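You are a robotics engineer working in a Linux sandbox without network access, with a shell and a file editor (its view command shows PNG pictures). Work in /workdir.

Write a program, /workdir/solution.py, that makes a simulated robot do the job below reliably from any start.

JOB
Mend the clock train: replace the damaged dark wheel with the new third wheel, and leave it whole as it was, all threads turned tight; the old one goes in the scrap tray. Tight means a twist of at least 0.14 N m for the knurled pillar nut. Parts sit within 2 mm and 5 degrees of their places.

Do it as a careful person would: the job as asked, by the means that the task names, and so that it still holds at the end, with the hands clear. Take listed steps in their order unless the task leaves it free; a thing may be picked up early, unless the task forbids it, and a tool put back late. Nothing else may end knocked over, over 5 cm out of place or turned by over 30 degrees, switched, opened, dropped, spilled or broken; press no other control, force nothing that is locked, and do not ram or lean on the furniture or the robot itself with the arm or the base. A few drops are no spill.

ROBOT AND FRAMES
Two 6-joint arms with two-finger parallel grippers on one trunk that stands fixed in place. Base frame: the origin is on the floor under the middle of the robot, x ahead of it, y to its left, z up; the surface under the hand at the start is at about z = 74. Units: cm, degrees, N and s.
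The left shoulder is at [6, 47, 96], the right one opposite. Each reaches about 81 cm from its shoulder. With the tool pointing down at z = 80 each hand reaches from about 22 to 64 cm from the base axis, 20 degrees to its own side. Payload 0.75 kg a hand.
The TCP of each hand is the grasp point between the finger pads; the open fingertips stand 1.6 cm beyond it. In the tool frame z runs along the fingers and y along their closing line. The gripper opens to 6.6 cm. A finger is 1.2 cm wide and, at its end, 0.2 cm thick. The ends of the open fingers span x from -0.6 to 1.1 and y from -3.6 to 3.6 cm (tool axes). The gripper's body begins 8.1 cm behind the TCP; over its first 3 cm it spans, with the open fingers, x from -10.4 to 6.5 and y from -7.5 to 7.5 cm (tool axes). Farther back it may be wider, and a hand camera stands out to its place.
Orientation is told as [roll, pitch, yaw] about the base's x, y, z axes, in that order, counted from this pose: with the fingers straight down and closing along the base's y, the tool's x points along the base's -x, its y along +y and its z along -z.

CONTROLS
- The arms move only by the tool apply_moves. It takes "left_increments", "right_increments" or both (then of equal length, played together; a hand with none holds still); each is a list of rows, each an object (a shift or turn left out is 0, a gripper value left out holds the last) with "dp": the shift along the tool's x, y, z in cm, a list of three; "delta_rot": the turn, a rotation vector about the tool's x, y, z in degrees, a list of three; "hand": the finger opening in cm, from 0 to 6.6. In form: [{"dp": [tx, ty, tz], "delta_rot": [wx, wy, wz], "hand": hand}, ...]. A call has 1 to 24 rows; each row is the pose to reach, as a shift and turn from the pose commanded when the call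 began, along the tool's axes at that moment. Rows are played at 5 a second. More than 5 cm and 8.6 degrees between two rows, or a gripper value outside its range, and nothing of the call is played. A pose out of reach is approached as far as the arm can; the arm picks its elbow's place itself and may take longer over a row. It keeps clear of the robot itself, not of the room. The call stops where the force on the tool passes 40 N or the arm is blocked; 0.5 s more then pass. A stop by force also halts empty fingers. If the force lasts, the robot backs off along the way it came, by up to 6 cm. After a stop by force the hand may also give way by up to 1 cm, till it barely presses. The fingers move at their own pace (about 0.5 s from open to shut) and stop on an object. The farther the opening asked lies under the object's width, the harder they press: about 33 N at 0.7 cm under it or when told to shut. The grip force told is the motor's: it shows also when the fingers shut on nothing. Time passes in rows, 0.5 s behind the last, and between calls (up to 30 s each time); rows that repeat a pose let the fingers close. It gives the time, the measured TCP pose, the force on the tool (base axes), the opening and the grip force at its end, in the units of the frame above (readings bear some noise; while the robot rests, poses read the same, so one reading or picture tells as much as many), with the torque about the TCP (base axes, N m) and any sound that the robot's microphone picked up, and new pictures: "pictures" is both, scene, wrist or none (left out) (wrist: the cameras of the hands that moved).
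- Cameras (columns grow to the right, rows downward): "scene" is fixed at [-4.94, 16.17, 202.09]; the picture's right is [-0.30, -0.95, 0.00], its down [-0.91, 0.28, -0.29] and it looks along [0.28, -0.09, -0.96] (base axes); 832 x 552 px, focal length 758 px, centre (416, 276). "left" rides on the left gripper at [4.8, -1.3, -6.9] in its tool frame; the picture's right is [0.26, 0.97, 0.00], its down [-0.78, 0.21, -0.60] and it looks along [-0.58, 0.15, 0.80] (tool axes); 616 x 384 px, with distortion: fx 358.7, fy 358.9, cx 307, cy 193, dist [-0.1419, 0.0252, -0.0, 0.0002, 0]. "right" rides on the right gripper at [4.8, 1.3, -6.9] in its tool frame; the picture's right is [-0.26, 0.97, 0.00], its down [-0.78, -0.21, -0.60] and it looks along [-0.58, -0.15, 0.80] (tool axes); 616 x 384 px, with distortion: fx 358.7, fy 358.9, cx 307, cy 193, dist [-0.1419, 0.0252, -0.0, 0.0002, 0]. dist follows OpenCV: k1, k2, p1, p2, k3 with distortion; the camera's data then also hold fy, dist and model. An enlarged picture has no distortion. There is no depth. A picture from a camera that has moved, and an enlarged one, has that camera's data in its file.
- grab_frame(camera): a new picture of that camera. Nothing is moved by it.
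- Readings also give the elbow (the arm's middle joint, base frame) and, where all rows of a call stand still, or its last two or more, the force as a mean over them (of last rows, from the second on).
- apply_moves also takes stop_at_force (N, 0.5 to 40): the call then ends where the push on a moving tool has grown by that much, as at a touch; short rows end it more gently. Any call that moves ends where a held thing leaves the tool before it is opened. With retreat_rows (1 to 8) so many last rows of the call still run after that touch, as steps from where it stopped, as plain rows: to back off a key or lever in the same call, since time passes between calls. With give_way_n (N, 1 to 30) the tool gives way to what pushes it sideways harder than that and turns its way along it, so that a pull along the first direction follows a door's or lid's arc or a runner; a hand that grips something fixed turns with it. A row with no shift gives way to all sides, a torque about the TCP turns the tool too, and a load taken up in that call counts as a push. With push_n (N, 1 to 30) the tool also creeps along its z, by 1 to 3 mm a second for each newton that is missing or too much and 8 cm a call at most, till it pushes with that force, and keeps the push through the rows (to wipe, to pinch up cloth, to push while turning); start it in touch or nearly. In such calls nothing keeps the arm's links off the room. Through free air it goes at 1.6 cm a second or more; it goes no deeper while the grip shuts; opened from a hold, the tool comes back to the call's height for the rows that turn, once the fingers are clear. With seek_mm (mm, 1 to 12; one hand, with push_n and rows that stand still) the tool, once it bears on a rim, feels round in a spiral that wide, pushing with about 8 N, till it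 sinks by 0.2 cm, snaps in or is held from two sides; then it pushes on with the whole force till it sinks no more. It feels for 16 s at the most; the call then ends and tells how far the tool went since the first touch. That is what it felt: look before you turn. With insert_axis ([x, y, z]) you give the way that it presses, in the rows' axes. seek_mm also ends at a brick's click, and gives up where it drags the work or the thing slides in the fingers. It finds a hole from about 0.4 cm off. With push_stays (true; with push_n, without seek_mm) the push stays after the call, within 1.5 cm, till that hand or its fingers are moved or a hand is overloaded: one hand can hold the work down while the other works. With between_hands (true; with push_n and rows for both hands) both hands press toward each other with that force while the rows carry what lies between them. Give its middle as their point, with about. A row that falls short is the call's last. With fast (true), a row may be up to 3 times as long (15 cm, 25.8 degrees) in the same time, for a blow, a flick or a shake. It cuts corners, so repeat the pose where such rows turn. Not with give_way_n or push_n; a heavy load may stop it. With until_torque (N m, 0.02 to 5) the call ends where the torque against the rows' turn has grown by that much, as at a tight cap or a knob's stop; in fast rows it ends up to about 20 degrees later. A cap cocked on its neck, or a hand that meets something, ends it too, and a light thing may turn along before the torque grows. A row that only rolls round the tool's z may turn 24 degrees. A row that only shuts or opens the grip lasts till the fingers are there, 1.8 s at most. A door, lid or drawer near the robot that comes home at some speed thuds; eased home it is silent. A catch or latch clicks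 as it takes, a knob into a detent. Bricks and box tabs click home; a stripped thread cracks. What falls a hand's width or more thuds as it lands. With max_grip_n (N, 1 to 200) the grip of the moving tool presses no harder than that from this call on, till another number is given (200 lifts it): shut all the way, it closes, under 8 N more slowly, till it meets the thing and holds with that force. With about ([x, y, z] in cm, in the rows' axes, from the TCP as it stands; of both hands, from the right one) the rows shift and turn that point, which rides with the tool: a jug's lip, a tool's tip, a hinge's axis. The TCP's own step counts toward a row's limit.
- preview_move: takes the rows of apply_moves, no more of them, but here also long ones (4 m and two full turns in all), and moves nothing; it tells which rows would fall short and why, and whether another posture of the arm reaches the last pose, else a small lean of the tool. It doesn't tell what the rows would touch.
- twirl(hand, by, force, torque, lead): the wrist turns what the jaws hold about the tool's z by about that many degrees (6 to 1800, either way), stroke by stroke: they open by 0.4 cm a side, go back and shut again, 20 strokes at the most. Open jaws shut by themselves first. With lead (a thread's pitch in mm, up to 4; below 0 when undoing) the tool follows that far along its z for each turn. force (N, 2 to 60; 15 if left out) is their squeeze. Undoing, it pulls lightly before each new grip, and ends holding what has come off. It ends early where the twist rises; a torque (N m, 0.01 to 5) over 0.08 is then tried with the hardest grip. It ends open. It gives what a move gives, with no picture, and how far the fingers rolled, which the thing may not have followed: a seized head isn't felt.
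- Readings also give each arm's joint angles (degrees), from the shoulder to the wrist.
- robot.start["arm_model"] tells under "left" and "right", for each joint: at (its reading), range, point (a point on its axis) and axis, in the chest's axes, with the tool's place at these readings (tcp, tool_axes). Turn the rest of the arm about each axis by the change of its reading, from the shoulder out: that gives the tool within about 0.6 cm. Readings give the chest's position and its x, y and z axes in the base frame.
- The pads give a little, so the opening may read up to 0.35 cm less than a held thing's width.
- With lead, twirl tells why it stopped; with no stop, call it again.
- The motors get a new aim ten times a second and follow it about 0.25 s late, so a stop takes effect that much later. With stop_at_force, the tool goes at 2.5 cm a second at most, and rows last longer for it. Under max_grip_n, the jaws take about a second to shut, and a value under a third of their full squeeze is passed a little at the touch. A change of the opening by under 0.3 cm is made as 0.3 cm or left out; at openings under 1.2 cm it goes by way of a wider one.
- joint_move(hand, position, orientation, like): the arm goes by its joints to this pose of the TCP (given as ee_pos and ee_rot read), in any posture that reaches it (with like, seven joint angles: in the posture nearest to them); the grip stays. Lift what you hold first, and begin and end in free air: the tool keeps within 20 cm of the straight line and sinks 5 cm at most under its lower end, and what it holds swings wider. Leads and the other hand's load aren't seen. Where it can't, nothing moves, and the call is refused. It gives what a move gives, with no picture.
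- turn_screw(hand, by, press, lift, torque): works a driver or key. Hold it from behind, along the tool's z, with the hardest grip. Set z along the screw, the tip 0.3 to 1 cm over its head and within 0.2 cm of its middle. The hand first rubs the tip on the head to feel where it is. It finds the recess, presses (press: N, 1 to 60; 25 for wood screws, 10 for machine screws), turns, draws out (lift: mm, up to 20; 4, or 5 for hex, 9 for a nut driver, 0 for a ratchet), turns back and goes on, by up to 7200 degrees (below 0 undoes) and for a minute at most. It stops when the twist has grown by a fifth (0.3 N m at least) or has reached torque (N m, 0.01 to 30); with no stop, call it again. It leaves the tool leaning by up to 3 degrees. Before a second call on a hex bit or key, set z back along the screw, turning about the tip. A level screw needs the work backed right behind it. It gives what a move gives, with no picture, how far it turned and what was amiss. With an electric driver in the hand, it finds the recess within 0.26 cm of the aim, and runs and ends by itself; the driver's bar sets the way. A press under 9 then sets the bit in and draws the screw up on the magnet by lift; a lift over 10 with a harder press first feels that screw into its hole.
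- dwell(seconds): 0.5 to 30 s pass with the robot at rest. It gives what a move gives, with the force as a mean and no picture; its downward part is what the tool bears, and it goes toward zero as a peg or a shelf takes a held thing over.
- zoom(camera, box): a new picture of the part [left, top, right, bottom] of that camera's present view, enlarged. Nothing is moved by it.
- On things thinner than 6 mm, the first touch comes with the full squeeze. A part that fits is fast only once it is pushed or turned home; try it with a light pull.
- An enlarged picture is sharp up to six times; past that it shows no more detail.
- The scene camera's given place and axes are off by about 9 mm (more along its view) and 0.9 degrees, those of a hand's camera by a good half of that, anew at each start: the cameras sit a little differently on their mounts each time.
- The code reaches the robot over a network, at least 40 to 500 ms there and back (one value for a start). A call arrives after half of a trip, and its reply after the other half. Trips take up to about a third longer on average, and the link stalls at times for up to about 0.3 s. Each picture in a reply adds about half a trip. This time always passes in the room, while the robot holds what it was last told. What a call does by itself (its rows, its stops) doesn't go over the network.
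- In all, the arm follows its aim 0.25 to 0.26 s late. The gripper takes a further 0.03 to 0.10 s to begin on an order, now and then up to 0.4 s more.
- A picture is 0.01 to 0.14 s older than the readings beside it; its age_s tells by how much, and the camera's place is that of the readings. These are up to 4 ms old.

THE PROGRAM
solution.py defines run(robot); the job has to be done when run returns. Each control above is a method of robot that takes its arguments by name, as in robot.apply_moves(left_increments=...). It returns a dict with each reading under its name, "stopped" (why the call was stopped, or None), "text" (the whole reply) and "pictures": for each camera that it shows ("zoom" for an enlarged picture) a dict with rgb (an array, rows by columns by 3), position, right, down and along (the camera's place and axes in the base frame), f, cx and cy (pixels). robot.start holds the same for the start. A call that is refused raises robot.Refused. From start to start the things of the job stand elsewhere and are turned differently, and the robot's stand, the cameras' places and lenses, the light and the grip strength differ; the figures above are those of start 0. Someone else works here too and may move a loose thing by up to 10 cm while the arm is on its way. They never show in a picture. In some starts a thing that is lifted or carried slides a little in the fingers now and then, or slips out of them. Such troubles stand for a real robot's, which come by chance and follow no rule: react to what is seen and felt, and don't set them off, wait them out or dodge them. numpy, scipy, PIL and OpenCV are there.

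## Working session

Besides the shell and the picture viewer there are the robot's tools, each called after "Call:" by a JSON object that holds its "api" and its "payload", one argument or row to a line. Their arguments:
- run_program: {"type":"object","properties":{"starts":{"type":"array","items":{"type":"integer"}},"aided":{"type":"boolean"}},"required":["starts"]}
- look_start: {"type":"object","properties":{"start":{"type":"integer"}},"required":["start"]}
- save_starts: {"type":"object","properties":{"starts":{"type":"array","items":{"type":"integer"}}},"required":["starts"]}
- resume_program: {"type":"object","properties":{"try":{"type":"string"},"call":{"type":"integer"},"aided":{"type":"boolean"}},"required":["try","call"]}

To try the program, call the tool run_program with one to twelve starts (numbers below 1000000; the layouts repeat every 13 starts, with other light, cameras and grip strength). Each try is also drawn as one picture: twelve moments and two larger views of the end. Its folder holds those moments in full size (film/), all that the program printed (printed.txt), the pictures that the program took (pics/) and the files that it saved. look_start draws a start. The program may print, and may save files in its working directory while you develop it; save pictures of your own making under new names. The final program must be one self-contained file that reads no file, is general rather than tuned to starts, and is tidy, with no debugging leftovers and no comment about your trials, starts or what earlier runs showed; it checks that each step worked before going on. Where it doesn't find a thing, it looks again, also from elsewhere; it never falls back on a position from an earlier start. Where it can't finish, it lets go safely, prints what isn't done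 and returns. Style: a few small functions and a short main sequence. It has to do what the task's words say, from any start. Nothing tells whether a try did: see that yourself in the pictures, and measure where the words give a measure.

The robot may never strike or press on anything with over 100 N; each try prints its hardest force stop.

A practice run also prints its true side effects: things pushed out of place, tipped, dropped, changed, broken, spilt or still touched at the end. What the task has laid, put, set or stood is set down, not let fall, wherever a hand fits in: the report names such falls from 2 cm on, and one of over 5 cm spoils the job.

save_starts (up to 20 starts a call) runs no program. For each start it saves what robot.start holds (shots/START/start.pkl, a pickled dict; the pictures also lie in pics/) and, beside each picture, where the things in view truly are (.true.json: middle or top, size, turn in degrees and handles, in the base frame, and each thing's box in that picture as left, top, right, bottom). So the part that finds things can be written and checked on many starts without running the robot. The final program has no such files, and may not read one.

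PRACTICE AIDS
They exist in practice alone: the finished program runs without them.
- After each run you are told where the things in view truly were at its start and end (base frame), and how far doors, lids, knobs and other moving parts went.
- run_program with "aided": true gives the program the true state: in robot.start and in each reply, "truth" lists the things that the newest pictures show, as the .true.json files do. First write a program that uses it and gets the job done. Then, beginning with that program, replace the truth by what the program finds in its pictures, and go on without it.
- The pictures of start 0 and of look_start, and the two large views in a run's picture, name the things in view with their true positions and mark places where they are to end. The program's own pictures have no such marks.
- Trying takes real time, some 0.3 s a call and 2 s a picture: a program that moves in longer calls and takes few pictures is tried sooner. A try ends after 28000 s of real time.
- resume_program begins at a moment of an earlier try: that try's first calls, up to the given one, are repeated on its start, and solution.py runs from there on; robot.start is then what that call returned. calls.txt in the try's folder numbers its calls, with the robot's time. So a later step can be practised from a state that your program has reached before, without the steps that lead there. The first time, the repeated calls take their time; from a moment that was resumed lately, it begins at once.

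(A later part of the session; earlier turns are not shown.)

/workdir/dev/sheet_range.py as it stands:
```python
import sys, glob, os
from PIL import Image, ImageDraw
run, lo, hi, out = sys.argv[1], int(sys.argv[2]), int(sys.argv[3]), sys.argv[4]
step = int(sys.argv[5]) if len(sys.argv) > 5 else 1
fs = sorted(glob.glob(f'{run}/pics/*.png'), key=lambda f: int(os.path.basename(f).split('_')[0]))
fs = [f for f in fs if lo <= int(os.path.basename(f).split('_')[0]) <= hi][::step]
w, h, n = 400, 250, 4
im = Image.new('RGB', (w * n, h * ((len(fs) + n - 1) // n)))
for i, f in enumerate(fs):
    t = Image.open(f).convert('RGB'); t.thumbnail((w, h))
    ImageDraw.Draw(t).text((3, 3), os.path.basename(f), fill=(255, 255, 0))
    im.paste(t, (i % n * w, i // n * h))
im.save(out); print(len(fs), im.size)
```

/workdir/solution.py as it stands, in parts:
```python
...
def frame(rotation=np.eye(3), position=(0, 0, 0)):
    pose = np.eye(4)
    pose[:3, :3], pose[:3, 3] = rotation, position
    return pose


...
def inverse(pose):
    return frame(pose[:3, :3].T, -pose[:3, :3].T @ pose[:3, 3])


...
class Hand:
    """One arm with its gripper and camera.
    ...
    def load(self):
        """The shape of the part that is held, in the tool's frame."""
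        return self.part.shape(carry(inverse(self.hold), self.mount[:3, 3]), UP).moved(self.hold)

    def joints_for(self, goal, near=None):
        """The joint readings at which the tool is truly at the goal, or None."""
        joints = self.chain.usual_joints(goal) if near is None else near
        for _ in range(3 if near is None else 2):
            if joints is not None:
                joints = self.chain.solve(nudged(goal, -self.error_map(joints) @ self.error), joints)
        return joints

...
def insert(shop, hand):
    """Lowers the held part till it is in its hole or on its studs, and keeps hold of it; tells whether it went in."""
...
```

```bash
cd /workdir && sed -n 1219,1560p solution.py; ls dev src keep | tr '\n' ' ' | cut -c1-2500
```

```text
class Relief:
    """The bench with the known shapes on it, as the gripper has to keep clear of it, with so much to spare.

    room is how far the free mat reaches round each cell. The fingers keep over the known heights, and the
    gripper's body over the rough ones, which allow for clutter wherever there is no mat.
    """
    CLUTTER = 3.

    def __init__(self, bench, shapes, spare):
        self.bench, self.spare, tops = bench, spare, np.zeros(bench.SIZE, np.float32)
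        solids = [corners for shape in shapes for _, corners in shape.solids]
        for corners in sorted(solids, key=lambda corners: corners[:, 2].max()):
            paint(tops, bench.cells(corners)[:, ::-1], 0, corners[:, 2].max() - TABLE)
        self.room = cv2.distanceTransform(bench.mat * (tops == 0), cv2.DIST_L2, 5) * bench.CELL
        tops = np.maximum(tops, bench.heights)
        tops[bench.places[..., 0] < TRUNK_FRONT - 2.5] = TRUNK_TOP - TABLE
        self.known = bench.widened(tops, .25 + spare)
        self.rough = bench.widened(np.maximum(tops, self.CLUTTER * (bench.mat == 0)), 1 + spare)

    def height_over(self, layer, points):
        return np.min(points[..., 2] - self.bench.read(layer, points), -1) - TABLE

    def clears(self, poses, gap, margin=-.1):
        """Whether the gripper keeps over what is under it, at a pose or at each of several."""
        fingers = self.height_over(self.known, carry(poses, finger_points(round(gap, 1))))
        return np.minimum(fingers, self.height_over(self.rough, carry(poses, GRIPPER_BODY)) - .9 - self.spare) > margin

    def allows(self, hand, pose, gap, margin=-.1, bend=17):
        """Whether a hand can take a pose with its elbow and wrist bent, and clear of the things and the robot."""
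        joints = hand.joints_for(pose) if self.clears(pose, gap, margin) else None
        bent = joints is not None and joints[2] > bend + 4 * self.spare and joints[4] > 12
        return bent and hand.clear_of_trunk(joints, gap, .6 * self.spare)

    def workable(self, hand, pose, part, rise):
        """Whether a hand can come down on a part from so high."""
        above = shifted(pose, UP * rise)
        return self.allows(hand, pose, part.opening) and self.allows(hand, above, part.opening, bend=14)

    def passable(self, hand, start, end):
        """Whether the way between two sets of joint angles leads through free air."""
        points = np.vstack([hand.lowest_points(), GRIPPER_BODY])
        return all(self.height_over(self.rough, carry(hand.pose_at(joints), points)) > 1.2
                   and hand.clear_of_trunk(joints, hand.gap) for joints in np.linspace(start, end, 25)[1:-1])


# ---------------------------------------------------------------- finding things and moving about

class Workshop:
    """Both hands, the things on the table, and the ways to look and to move. One hand works at a time."""
    SEARCH_PLACES = [(x, y) for x in (32, 54) for y in (-24, 0, 24)]
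    STRAY_PLACES = [(x, y) for x in (25, 42, 59) for y in (-32, -16, 0, 16, 32)]

    def __init__(self, robot):
        self.robot, self.busy, self.parts = robot, None, []
        self.eye, self.camera_fix, self.gains = robot.start['pictures']['scene']['position'], np.eye(4), np.ones(3)
        self.hands = [Hand(robot, side) for side in ('right', 'left')]
        self.movement, self.tray = Movement(), Tray()

    def survey(self):
        """Finds the movement, the tray and the free mat, and lets each hand learn where it truly is."""
        for hand in self.hands:
            hand.jump(hand.home)
        view = self.overview()
        self.gains = view.balance()
        self.bench = Bench(view, spun(90, (*np.mean(self.SEARCH_PLACES, 0), TABLE)))
        seen = self.search(self.movement)
        self.movement.pose = spun(bearing(seen[:3, 0]), (*seen[:2, 3], TABLE))
        self.camera_fix = self.movement.pose @ inverse(seen)
        self.tray.pose = self.search(self.tray)
        view = self.overview()
        self.bench, self.first_picture = Bench(view.without(*self.others()), self.movement.pose), view.rgb
        self.hands = [hand for hand in self.hands[::-1] if self.calibrate(hand)]
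        if not self.hands:
            raise Failed('no hand camera shows the movement')

    def viewpoints(self, hand, target):
        """The poses from which a hand's camera sees a point from afar."""
        point = hand.mount[:3, 3] + 28 * hand.mount[:3, :3] @ unit([0, -.1, 1])
        poses = [tool_pose(target, bearing(target - hand.chain.shoulder) + yaw, lean, point)
                 for lean in (-8, 4, 16) for yaw in (-15, 15, -40, 40)]
        relief = self.relief()
        return [pose for pose in poses if relief.allows(hand, pose, FULL_GAP, 5, 25)]

    def calibrate(self, hand):
        """Looks at the movement, if need be from several places; tells whether it was made out."""
        for pose in self.viewpoints(hand, carry(self.movement.pose, UP * 4))[:4]:
            self.travel(hand, pose)
            view = hand.picture()
            hand.gains = hand.gains * view.balance()
            if hand.find_mount(view) and hand.sight(view, self.movement.bulk):
                self.check_direction(view)
                return True
        return False

    def check_direction(self, view):
        """Turns the movement's frame round if the bridge's jewels lie the other way."""
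        rings = np.vstack([circle(.3, NUT_SEAT, x) for x in ARBORS.values()])
        self.movement.pose = max((self.movement.pose @ spun(half) for half in (0, 180)),
                                 key=lambda pose: view.share(carry(pose, rings), 'no brass'))

    def loose_parts(self):
        return [part for part in self.parts if not part.fitted and all(hand.part is not part for hand in self.hands)]

    def others(self, thing=None):
        """The shapes of all that stands on the table, but for one thing and what the hands hold."""
        self.movement.fitted = {part.key for part in self.parts if part.fitted} if self.parts else self.movement.fitted
        things = [self.movement, self.tray] + self.loose_parts()
        shapes = [each.bulk for each in things if each is not thing and each.pose is not None]
        if thing in self.parts and thing.fitted:
            shapes[0] = movement_shape(self.movement.fitted - {thing.key}).moved(self.movement.pose)
        return shapes

    def relief(self, thing=None, spare=0):
        return Relief(self.bench, self.others(thing), spare)

    def scene_view(self, reply):
        view = View(next(iter(reply['pictures'].values())), self.gains)
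        view.pose = self.camera_fix @ view.pose
        return view

    def clear_view(self):
        """Parks the hands. An arm that would then hide much of the table from the scene camera swings inward."""
        table = lattice((24, -30, TABLE), (62, 30, TABLE), 3)
        for hand in self.hands:
            inward = -UP * np.sign(hand.home[1, 3])
            poses = [swung(hand.home, hand.chain.shoulder, inward * yaw) for yaw in (0, 35, 50, 65)]
            best = np.argmin(np.array([hand.hides(pose, self.eye, table) for pose in poses]) + [0, .2, .22, .24])
            if best:
                if np.linalg.norm((hand.pose - poses[best])[:3, 3]) > 5:
                    self.park()
                    self.busy = hand
                    hand.follow([hand.joints_for(poses[best])])
                return
        self.park()

    def overview(self):
        self.clear_view()
        return self.scene_view(self.robot.grab_frame(camera='scene'))

    def close_up(self, overview, place, radius=14):
        self.clear_view()
        size = np.array(overview.valid.shape[::-1])
        half = np.minimum(size / size[1] * radius * overview.f / np.linalg.norm(place - overview.pose[:3, 3]), size / 2)
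        middle = np.clip(overview.project(place), half, size - half)
        box = np.r_[middle - half, middle + half].astype(int).tolist()
        return self.scene_view(self.robot.zoom(camera='scene', box=box))

    def hand_view(self, place):
        """A picture of a place on the table from the nearest hand that gets to see it, or None."""
        for hand in sorted(self.hands, key=lambda hand: abs(hand.home[1, 3] - place[1])):
            for pose in self.viewpoints(hand, np.r_[place[:2], TABLE]):
                self.travel(hand, pose, FULL_GAP)
                return hand.unhidden(hand.picture())
        return None

    def masked(self, view, thing):
        """A view less the things that could be taken for the given one."""
        solids = [solid for shape in self.others(thing) for solid in shape.solids if solid[0] not in ('wood', 'red')]
        return view.without(Shape(solids)) if solids else view

    def spot(self, view, thing, place, reach):
        """The pose of a thing that a view shows within reach of a place, or None."""
        spread = [1, 1, 1.2, 1, 1, 6] if thing is self.movement else [.8, .8, .6, *thing.wobble]
        view = self.masked(view, thing)
        fit = locate(view, thing.shape, thing.guesses(place), reach, spread)
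        enough = fit.support > .5 and fit.count * max(fit.support + .3, 1) > thing.least_edges
        pose = thing.borne_out(view, fit.pose) if enough else None
        if pose is None or thing is self.movement:
            return pose
        return self.grounded(thing, pose, thing.middle(pose) - view.pose[:3, 3])

    def grounded(self, thing, pose, way):
        """The pose slid along a line till the thing rests on the table, in the tray or, if it fell, on a block."""
        place = thing.middle(pose)
        in_tray = thing is not self.tray and self.tray.holds(place)
        ground = TABLE + (self.tray.floor if in_tray else thing.astray * self.bench.read(self.bench.tops, place))
        return shifted(pose, way * (ground - carry(pose, thing.feet)[:, 2].min()) / way[2])

    def outlooks(self, thing):
        """The scene camera's view, then the hands' from place to place; each with its places and a closer look.

        What was found before is sought round its last place and more widely; what has gone astray, only where the
        scene has changed.
        """
        overview = self.overview()
        last = [] if thing.pose is None else [thing.middle(thing.pose)[:2]]
        if thing.astray:
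            change = np.abs(cv2.blur(np.log((overview.rgb + 20) / (self.first_picture + 20)), (3, 3))).max(2)
            overview.valid *= cv2.dilate(np.uint8(change > .25), np.ones((19, 19), np.uint8))
        yield overview, last + self.STRAY_PLACES if last else self.SEARCH_PLACES, lambda at: self.close_up(overview, at)
        for place in last + self.SEARCH_PLACES:
            view = self.hand_view(place)
            if view:
                yield view, [place], lambda near: self.hand_view(near) or view

    def search(self, thing):
        """Looks for a thing all over the table, and gives its pose."""
        for view, places, closer in self.outlooks(thing):
            guesses, tried = [pose for place in places for poses in thing.guesses(place) for pose in poses], []
            for pose in candidates(self.masked(view, thing), thing.shape, guesses, 13 if places[1:] else 17):
                place = thing.middle(pose)
                if len(tried) <= min(len(places), 6) and all(np.linalg.norm(place - other) > 3 for other in tried):
                    tried.append(place)
                    found = self.spot(closer(place), thing, place, 3)
                    if found is not None:
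                        return found
        raise Failed(f'the {thing.name} is nowhere to be seen')

    def search_movement(self, wheel):
        """Looks from several sides for a wheel that lies among the others; gives its pose, or None."""
        views = [self.close_up(self.overview(), wheel.middle(wheel.seat))]
        for hand in self.hands:
            for pose in self.viewpoints(hand, wheel.middle(wheel.seat))[2:4]:
                self.travel(hand, pose, FULL_GAP)
                views.append(hand.unhidden(self.look(hand)))
        views = [view.without(*(part.bulk for part in self.loose_parts() if part is not wheel)) for view in views]
        pose, clarity = wheel.lodged_pose(views, carry(self.movement.pose, lattice((-13, -7.5, 1), (13, 7.5, 9), .3)))
        return pose if clarity > (.55 if wheel.standing_pose(views)[1] > .65 else .3) else None

    def review(self, things):
        """Finds things anew, in case they were moved. One that does not show keeps its last place."""
        view = self.overview()
        for thing in things:
            place = thing.middle(thing.pose)
            seen = self.spot(self.close_up(view, place), thing, place, 4)
            with contextlib.suppress(Failed):
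                thing.pose = self.search(thing) if seen is None else seen

    def look(self, hand):
        """A picture of a hand's camera; the hand's place is corrected by what it shows of the movement."""
        view = hand.picture()
        hand.sight(view, self.others()[0])
        return view

    def raised(self, hand, pose, height):
        """The pose lifted till fingers and load are at a height, and drawn in as far as the arm's length demands."""
        pose = shifted(pose, UP * max(0, height - carry(pose, hand.lowest_points()).min(0)[2]))
        for _ in range(12):
            joints = hand.joints_for(pose)
            if joints is not None and joints[2] > 14:
                break
            pose = shifted(pose, .6 * unit((hand.chain.shoulder - pose[:3, 3]) * [1, 1, 0]))
        return pose

    def lift(self, hand, by):
        hand.line(self.raised(hand, shifted(hand.pose, UP * by), TABLE), speed=1.5)

    def travel(self, hand, goal, gap=None):
        """Takes a hand to a pose: up, over whatever lies between, and down. To a near one it may go straight."""
        if self.busy is not hand:
            self.park()
        self.busy, relief = hand, self.relief()
        for height in [TABLE] * int(np.linalg.norm((goal - hand.pose)[:3, 3]) < 4) + [86, 91, 97, 103]:
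            first, second = (self.raised(hand, pose, height) for pose in (hand.pose, goal))
            up, top = hand.straight(hand.pose, first, hand.joints), hand.joints_for(second)
            down = None if top is None else hand.straight(second, goal, top)
            if up and down and relief.passable(hand, up[-1], top):
                return hand.follow(up + [top] + down, gap=gap)
        raise Failed(f'the {hand.side} hand finds no free way')

    def come_over(self, hand, part, goal, gap=None):
        """Takes a hand over a part's seat. Leaning there, its camera sees little, so it first looks from behind."""
        back = shifted(goal, goal[:3, 2] * [-1, -1, 0] * part.look_back + UP)
        if not part.lodged and np.linalg.norm((back - goal)[:2, 3]) > 3 and self.relief().allows(hand, back, hand.gap):
            self.travel(hand, back, gap)
            self.look(hand)
        self.travel(hand, goal, gap)

    def park(self):
        """Takes the hand that is at work out of the way."""
        if self.busy:
            self.travel(self.busy, self.busy.home)
            self.busy = None


# ---------------------------------------------------------------- planning
# A hold is (its effort, hand, lean, height): one way to have a part in the fingers, whatever the spin.

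HOVER, SPARES, NO_MARGIN, STEADY_BEND = 4., (1.25, .5, 0), -.25, 40


def effort(hand, poses):
    """How awkward a tool pose, or each of several, is for an arm; infinite out of its reach."""
    slack = hand.chain.slack(poses)
    twist = wrap(bearing(poses[..., :3, 1].T) - 90 - bearing((poses[..., :3, 3] - hand.chain.shoulder).T))
    lean, roll = np.degrees([np.arccos(-poses[..., 2, 2].clip(-1, 1)), np.arcsin(np.abs(poses[..., 2, 1]).clip(0, 1))])
    return np.where(slack > .5, lean / 40 + (twist / 110) ** 2 + roll / 15 + np.maximum(0, 4 - slack) / 3, np.inf)


def sweep(relief, hand, nut, lean):
    """The first and the last spin of the widest stroke that a hand can give a nut with its arm steady."""
    outward = bearing(carry(inverse(nut.seat), hand.chain.shoulder)) + 180
    runs = [[outward]]
    for spin in outward + np.arange(-160, 161, 5):
        if relief.allows(hand, nut.seat @ nut.grasp(spin, lean), nut.opening, bend=STEADY_BEND):
            runs[-1].append(spin)
        else:
            runs.append([spin + 5])
    widest = max(runs, key=len)
    return widest[min(1, len(widest) - 1)], widest[-1]


def seat_poses(relief, hand, part, hold):
    """The tool poses that put a held part on its seat, each with its effort, the easiest first."""
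    poses = np.array([part.seat @ spun(spin) @ inverse(hold) for spin in part.seat_spins])
    efforts = effort(hand, poses) + part.blindness(poses)
    for index in np.argsort(efforts):
        if efforts[index] < np.inf and relief.workable(hand, poses[index], part, part.lift):
            yield efforts[index], poses[index]


def fitting_holds(shop, part):
    """The holds in which a part can be taken from its seat or put on it."""
    holds, relief = [], shop.relief(part)
    for hand in shop.hands:
        for rank, lean in enumerate(part.leans):
            if isinstance(part, Nut):
                first, last = sweep(relief, hand, part, lean)
                midway = effort(hand, part.seat @ part.grasp((first + last) / 2, lean))
                efforts = [600 / (last - first) + lean / 25 + midway] if last - first > 35 else []
            else:
                efforts = [next(seat_poses(relief, hand, part, inverse(part.grasp(spin, lean))), [np.inf])[0] + rank / 2
                           for spin in part.spins[:2]]
            holds += [(min(efforts), hand, lean, None)] if min(efforts, default=np.inf) < np.inf else []
    if not holds:
        raise Failed(f'the seat of the {part.name} is out of reach')
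    return sorted(holds, key=lambda hold: hold[0])


def all_holds(shop, part):
    ways = [(lean, None) for lean in part.leans] + list(part.other_holds)
    return [(0, hand, *way) for hand in shop.hands for way in ways]


def grasps(relief, part, pose, holds, spins):
    """Each hold and grasp with which a part can be taken from a pose, the easiest first."""
    options = [(hold, part.grasp(spin, *hold[2:])) for hold in holds for spin in spins]
    efforts = [hold[0] + effort(hold[1], pose @ grasp) for hold, grasp in options]
    rise = part.lift if part.fitted and pose is part.pose else HOVER
    for index in np.argsort(efforts):
        hold, grasp = options[index]
        if efforts[index] < np.inf and relief.workable(hold[1], pose @ grasp, part, rise):
dev: an1.py an2.py ba1.pkl ba1.py base0.py bset.py btest.py btest2.py build.py cams5.pkl count.txt drop.py env.py f13.sh fake.py fing1.py fing2.py fing3.py kin0.py kin1.py lag.py mock.py mont.py mov1.py ntest.py plays.py plot.py reach.py rect.py rolls.py sheet_range.py slips.py sub.py sum.py t1.py t10.py t11.py t12.py t13.py t14.py t15.py t18.py t19.py t2.py t20.py t21.py t22.py t23.py t3.py t4.py t5.py t6.py t7.py t8.py t9.py t_common.py wset.py wtest.py wtest2.py  keep: final_053.py final_063.py final_069.py src_053 src_056 src_061  src: 10_geom.py 20_vision.py 30_shapes.py 40_hand.py 50_bench.py 60_workshop.py 70_plan.py 80_steps.py 90_main.py 
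```

```bash
cd /workdir && sed -n 1092,1170p solution.py; cat dev/build.py | head -60; ls runs/069_start233/pics | grep -E "^(25|26|27|28|29|3[0-9])[0-9]?_(left|right).json" | tr '\n' ' '; cat runs/069_start233/pics/257_left.json; ls shots | tr '\n' ' '
```

```text
class Wheel(Part):
    width, opening, half_height, wobble, sidestep, step_back, least_edges = .6, 1.6, 3.3, (10, 10, 10), .2, 0, 62
    entry, lift, leans, azimuths = PLATE_TOP - WHEEL_SEAT, 8., (27, 34, 20), range(0, 360, 10)
    roll, look_back, drag_gap, drag_lift = 12, 28, 2, 3
    other_holds = [(-27, None)] + [(way * lean, height) for way in (-1, 1) for lean, height in (
        (45, None), (60, None), (75, None), (88, 5.5), (88, 1.5), (105, 1.5), (120, 1.5))]
    footprint = np.vstack([lattice((-3, -.8, 0), (3, .8, 0)), lattice((-1, -2.5, 0), (1.8, 2.5, 0))])

    def __init__(self, name, key, movement, worn=False):
        super().__init__(name, key, movement, (ARBORS[key], 0, WHEEL_SEAT))
        radius, low, high = DISCS[key]
        self.worn, self.lowest_hold = worn, high + .5
        self.studs = Shape([(None, cylinder(.35, BRIDGE_SEAT, STUD_TOP, x)) for x in PILLARS]).moved(movement.pose)
        self.feet = np.vstack([circle(.15, 0), cylinder(radius, low, high), UP * 6.6])
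        self.rests = [self.lying(tilt, height) for tilt, height in (
            (np.degrees(np.arctan2(low, radius - .15)), .13), (np.degrees(np.arctan2(6.6 - high, -radius)), None),
            (30, .1), (45, .1))]

    @staticmethod
    def lying(tilt, height):
        """The wheel tipped over by so much, with its middle over the origin; on its top pivot without a height."""
        axis = turn([0, tilt, 0])[:, 2]
        return frame(turn([0, tilt, 0]), (-3.3 * axis[0], 0, -6.6 * axis[2] if height is None else height))

    def shape(self, eye, up):
        return wheel_shape(self.key, 'dark' if self.worn else 'bright', eye)

    def pad_point(self, lean):
        """The more the arbor crosses the pads, the farther back it has to lie."""
        return FINGERTIP - UP * max(56 - abs(90 - abs(lean)), 0) / 100

    def touches(self):
        """The fingertips are astride the top of its rim."""
        (radius, low, high), axis = DISCS[self.key], self.pose[:3, 2]
        top = carry(self.pose, UP * (low + high) / 2) + (radius - .6) * unit(UP - axis * axis[2])
        return [tool_pose(top, bearing(axis) + side, lean, FINGERTIP)
                for lean in range(-45, 46, 15) for side in (-90, 90)]

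    def tipping(self, grasp):
        """Held from beyond its lower end, it is set on its rim, and tips into its rest by itself."""
        radius, low, _ = DISCS[self.key]
        return swung(np.eye(4), np.array([radius, 0, low]), (0, 20 * (grasp[2, 2] > .1), 0))

    def blindness(self, poses):
        """Seen along the train, it has brass behind it."""
        return 1.5 * (poses[:, :3, 1] @ self.seat[:3, 1]) ** 4

    def standing_pose(self, views):
        """How it leans in its hole, and how clearly the bright top of its arbor shows that."""
        foot, tilts = carry(self.seat, UP * self.entry), lattice((-15, -15, 0), (15, 15, 0), .7)
        tilts = tilts[np.linalg.norm(tilts, axis=1) < 16.5]
        tops = foot + 5.4 * turn(tilts)[:, None, :, 2] + circle(.2, 0)
        gleam = np.mean([view.without(self.studs).gleam(tops + .15 * unit((view.pose[:3, 3] - foot) * [1, 1, 0]))
                         for view in views], (0, 2))
        best = np.argmax(gleam - np.linalg.norm(tilts, axis=1) / 100)
        return swung(self.seat, foot, tilts[best]), gleam[best]

    def lodged_pose(self, views, room):
        """How it lies among some points in the room, and how clearly its arbor's gleam in several views shows that.

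        Random lines through the brightest points are scored, and the best are varied by less and less.
        """
        heights, random = np.arange(-.6, 7.3, .4), np.random.default_rng(0)
        steel = (np.abs(heights - self.half_height) < 3.4) & (np.abs(heights - DISCS[self.key][2]) > .3)
        points = room[np.argsort(-sum(view.gleam(room) for view in views))[:1000]].repeat(80, 0)
        axes = unit(random.normal(size=points.shape))
        ends = points - axes * random.uniform(0, 6.6, (len(axes), 1))
        for spread in (.4, .3, .2, .15, .1, .05, 0):
            lines = ends[:, None] + axes[:, None] * heights[:, None]
            _, aside, up = carry(inverse(self.seat), ends + self.half_height * axes).T
            broadside = [1 - (axes @ unit(points[0] - view.pose[:3, 3])) ** 2 for view in views]
            scores = np.mean(np.array([view.gleam(lines) @ (2 * steel - 1) for view in views]) * broadside, 0)
            scores *= (axes[:, 2] < .94) * (np.abs(aside) < 6.5) * (up < 5.4) / steel.sum()
            best = np.argsort(-scores)[:300].repeat(30)
            ends, tops = (lines[best, k] + spread * random.normal(size=(len(best), 3)) for k in (0, -1))
            axes = unit(tops - ends)
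            ends = ends - axes * heights[0]
        return frame(Rotation.align_vectors(axes[:1], [UP])[0].as_matrix(), ends[0]), scores.max()

import glob,sys
files=sorted(glob.glob('/workdir/src/*.py'))
src=''.join(open(f).read() for f in files)
if __name__=='__main__':
    extra=''.join('\n'+open(f).read() for f in sys.argv[1:])
    open('/workdir/solution.py','w').write(src.rstrip()+'\n'+extra)
253_left.json 255_left.json 257_left.json 259_left.json 261_left.json 266_left.json 270_left.json 272_left.json 274_left.json 295_left.json 298_left.json 300_left.json 302_left.json 326_left.json 328_left.json 330_left.json 350_left.json 353_left.json 355_left.json 357_left.json 377_left.json 380_left.json 382_left.json 384_left.json {"position": [28.1, 24.6, 92.67], "right": [-0.5796, 0.804, 0.133], "down": [0.8149, 0.5703, 0.1037], "along": [0.0075, 0.1685, -0.9857], "f": 358.7, "cx": 307.0, "cy": 193.0, "fy": 358.9, "dist": [-0.1419, 0.0252, -0.0, 0.0002, 0], "model": "radial", "age_s": 0.03}0 1 10 100 101 102 103 104 105 106 107 108 109 11 110 111 112 113 114 115 116 117 118 119 12 120 121 122 123 124 125 126 127 128 129 13 130 131 132 133 134 135 136 137 138 139 14 140 141 142 143 144 145 146 15 16 17 176 177 178 179 18 180 181 182 183 184 185 186 187 19 2 20 21 22 23 24 25 3 4 5 500 501 502 503 504 505 506 507 508 509 510 511 512 513 514 515 516 517 518 519 6 7 8 9 
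```

```bash
cd /workdir && python3 dev/sheet_range.py runs/069_start233 259 395 /tmp/s233b.png 2 && cat > /tmp/ik233.py <<'EOF'
import sys, pickle, json, numpy as np
sys.path.insert(0, '/workdir')
import solution as S
start = pickle.load(open('/workdir/shots/12/start.pkl', 'rb'))
class R: pass
r = R(); r.start = start
h = S.Hand(r, 'left')
print(h.chain.limits.T, h.chain.shoulder, start['chest position'])
for n in (244, 253, 266, 270, 272, 274, 295, 298, 300, 302, 326, 328, 330, 353, 355, 357, 377, 380, 382, 384):
    c = json.load(open(f'/workdir/runs/069_start233/pics/{n}_left.json'))
    cam = S.frame(np.array([c['right'], c['down'], c['along']]).T, c['position'])
    u, _, vt = np.linalg.svd(cam[:3, :3]); cam[:3, :3] = u @ vt
    tool = cam @ S.inverse(h.mount)
    j = h.joints_for(tool)
    print(n, tool[:3, 3].round(1), tool[:3, 2].round(2), None if j is None else j.round(1))
EOF
python3 /tmp/ik233.py
```

```text
33 (1600, 2250)
[[-175. -104.    2. -175. -105. -175.]
 [ 175.   70.  178.  175.  126.  175.]] [ 6.01 47.01 95.99] [0.01, 0.01, 95.99]
244 [27.  24.4 82. ] [-0.43  0.02 -0.9 ] [ 37.9  21.8 114.4  15.8  66.   26.8]
253 [27.5 24.  82.2] [-0.42  0.01 -0.91] [ 37.9  21.8 113.5  15.8  65.9  26.5]
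266 [21.4 23.4 79.8] [-0.57 -0.02 -0.82] [ 40.9  25.  119.5  25.4  64.7  66. ]
270 [20.8 21.8 82.8] [-0.52  0.48 -0.71] [  54.    33.2  101.     8.1   90.3 -171.1]
272 [22.6 21.6 84.9] [-0.67  0.22 -0.71] [  44.8   29.3  102.7   18.4   89.3 -159.5]
274 [24.  18.9 82.9] [-0.52  0.48 -0.71] [  53.    38.9   89.1    7.4   96.1 -170.5]
295 [21.3 23.4 79.6] [-0.55 -0.05 -0.83] [ 40.7  24.  121.5  26.7  62.   64.3]
298 [20.9 21.8 82.7] [-0.52  0.48 -0.71] [  54.1   33.3  100.8    8.    90.2 -170.9]
300 [22.8 21.6 84.8] [-0.67  0.22 -0.71] [  44.6   29.7  102.3   18.3   89.5 -160. ]
302 [23.9 18.8 83. ] [-0.52  0.48 -0.71] [  53.1   38.9   89.     7.4   96.4 -170.5]
326 [20.8 21.6 82.8] [-0.52  0.47 -0.71] [  54.1   33.4  100.6    8.4   90.2 -170.5]
328 [22.7 21.4 84.9] [-0.67  0.22 -0.71] [  44.9   29.9  102.    18.6   89.7 -159.1]
330 [24.  18.8 82.9] [-0.52  0.47 -0.71] [  53.1   39.    88.9    7.5   96.2 -170.2]
353 [20.9 21.8 82.7] [-0.52  0.48 -0.71] [  54.1   33.2  101.     8.    89.9 -170.8]
355 [22.8 21.6 84.7] [-0.67  0.22 -0.71] [  44.7   30.   102.1   18.2   89.6 -159.3]
357 [23.9 19.  82.9] [-0.52  0.48 -0.71] [  52.9   38.9   89.4    7.4   96.1 -170.9]
377 [21.2 23.4 79.7] [-0.56 -0.04 -0.83] [ 40.9  24.2 121.1  26.4  62.8  64.9]
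380 [20.9 21.7 82.8] [-0.52  0.48 -0.71] [  54.1   33.4  100.5    8.    90.5 -170.8]
382 [22.8 21.7 84.8] [-0.67  0.22 -0.71] [  44.6   29.7  102.5   18.3   89.5 -159.7]
384 [23.9 19.  82.9] [-0.52  0.48 -0.71] [  52.9   38.8   89.5    7.4   96.  -170.7]
```

View /tmp/s233b.png

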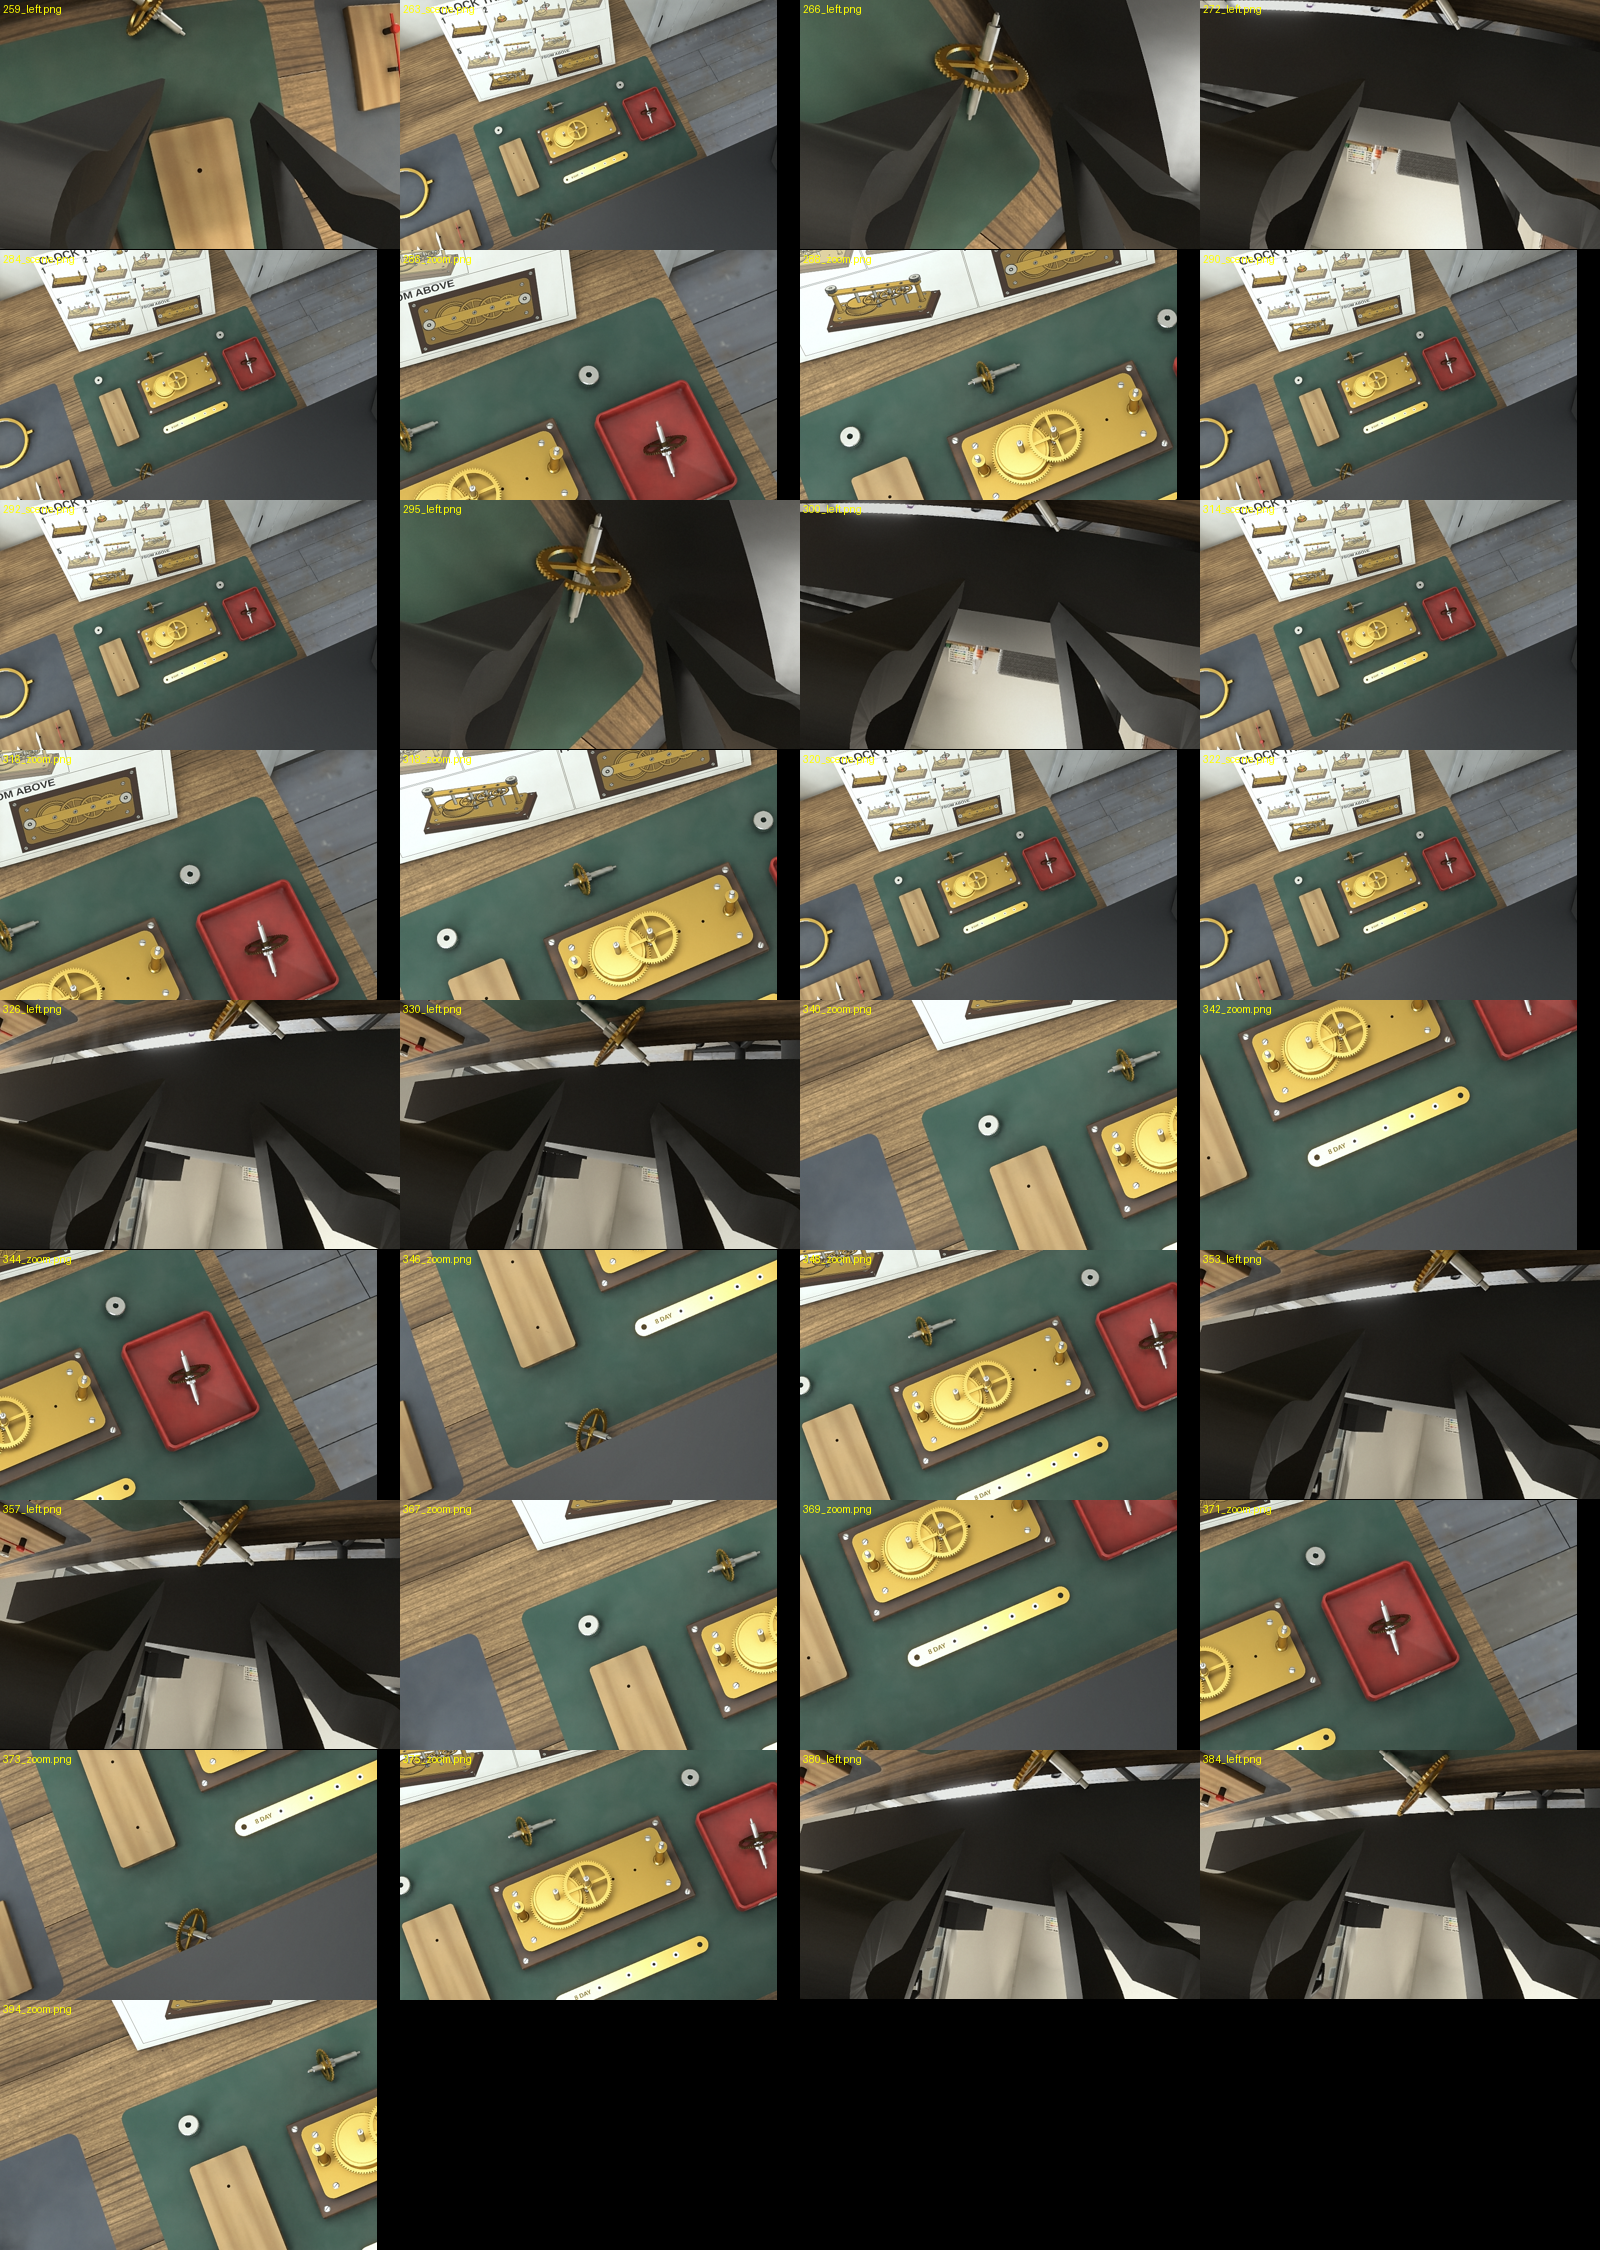

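```bash
cd /workdir && ls runs/069_start226/pics/*.png | wc -l; awk '$2>440 && $2<3500 {print}' runs/069_start226/calls.txt | awk 'NR%120==1' | tr '\n' ';'; python3 - <<'EOF'
import glob, os
from PIL import Image, ImageDraw
fs = sorted(glob.glob('/workdir/runs/069_start226/pics/*_zoom.png'), key=lambda f: int(os.path.basename(f).split('_')[0]))
print(len(fs), [os.path.basename(f)[:-9] for f in fs][::12])
fs = sorted(glob.glob('/workdir/runs/069_start226/pics/*.png'), key=lambda f: int(os.path.basename(f).split('_')[0]))
print(os.path.basename(fs[-1]))
EOF
```

```text
530
216 440.3 s zoom;336 633.4 s apply_moves;456 825.2 s apply_moves;576 974.1 s apply_moves;696 1157.4 s grab_frame;816 1300.2 s apply_moves;936 1486.5 s apply_moves;1056 1631.5 s apply_moves;1176 1822.5 s apply_moves;1296 1958.1 s apply_moves;1416 2149.8 s apply_moves;1536 2288.3 s apply_moves;1656 2474.6 s apply_moves;1776 2609.5 s apply_moves;1896 2811.1 s apply_moves;2016 3050.8 s apply_moves;2136 3270.7 s apply_moves;2256 3450.6 s zoom;111 ['005', '245', '459', '927', '1392', '1879', '1935', '2009', '2101', '2251']
2439_left.png
```

```bash
cd /workdir && awk '$2>440 && $2<3500 {print $3}' runs/069_start226/calls.txt | uniq -c | awk '{printf "%s%s ", $1, substr($2,1,1)}' | cut -c1-2500; echo; python3 dev/sheet_range.py runs/069_start226 225 760 /tmp/s226.png 4
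```

```text
2075s 

30 (1600, 2000)
```

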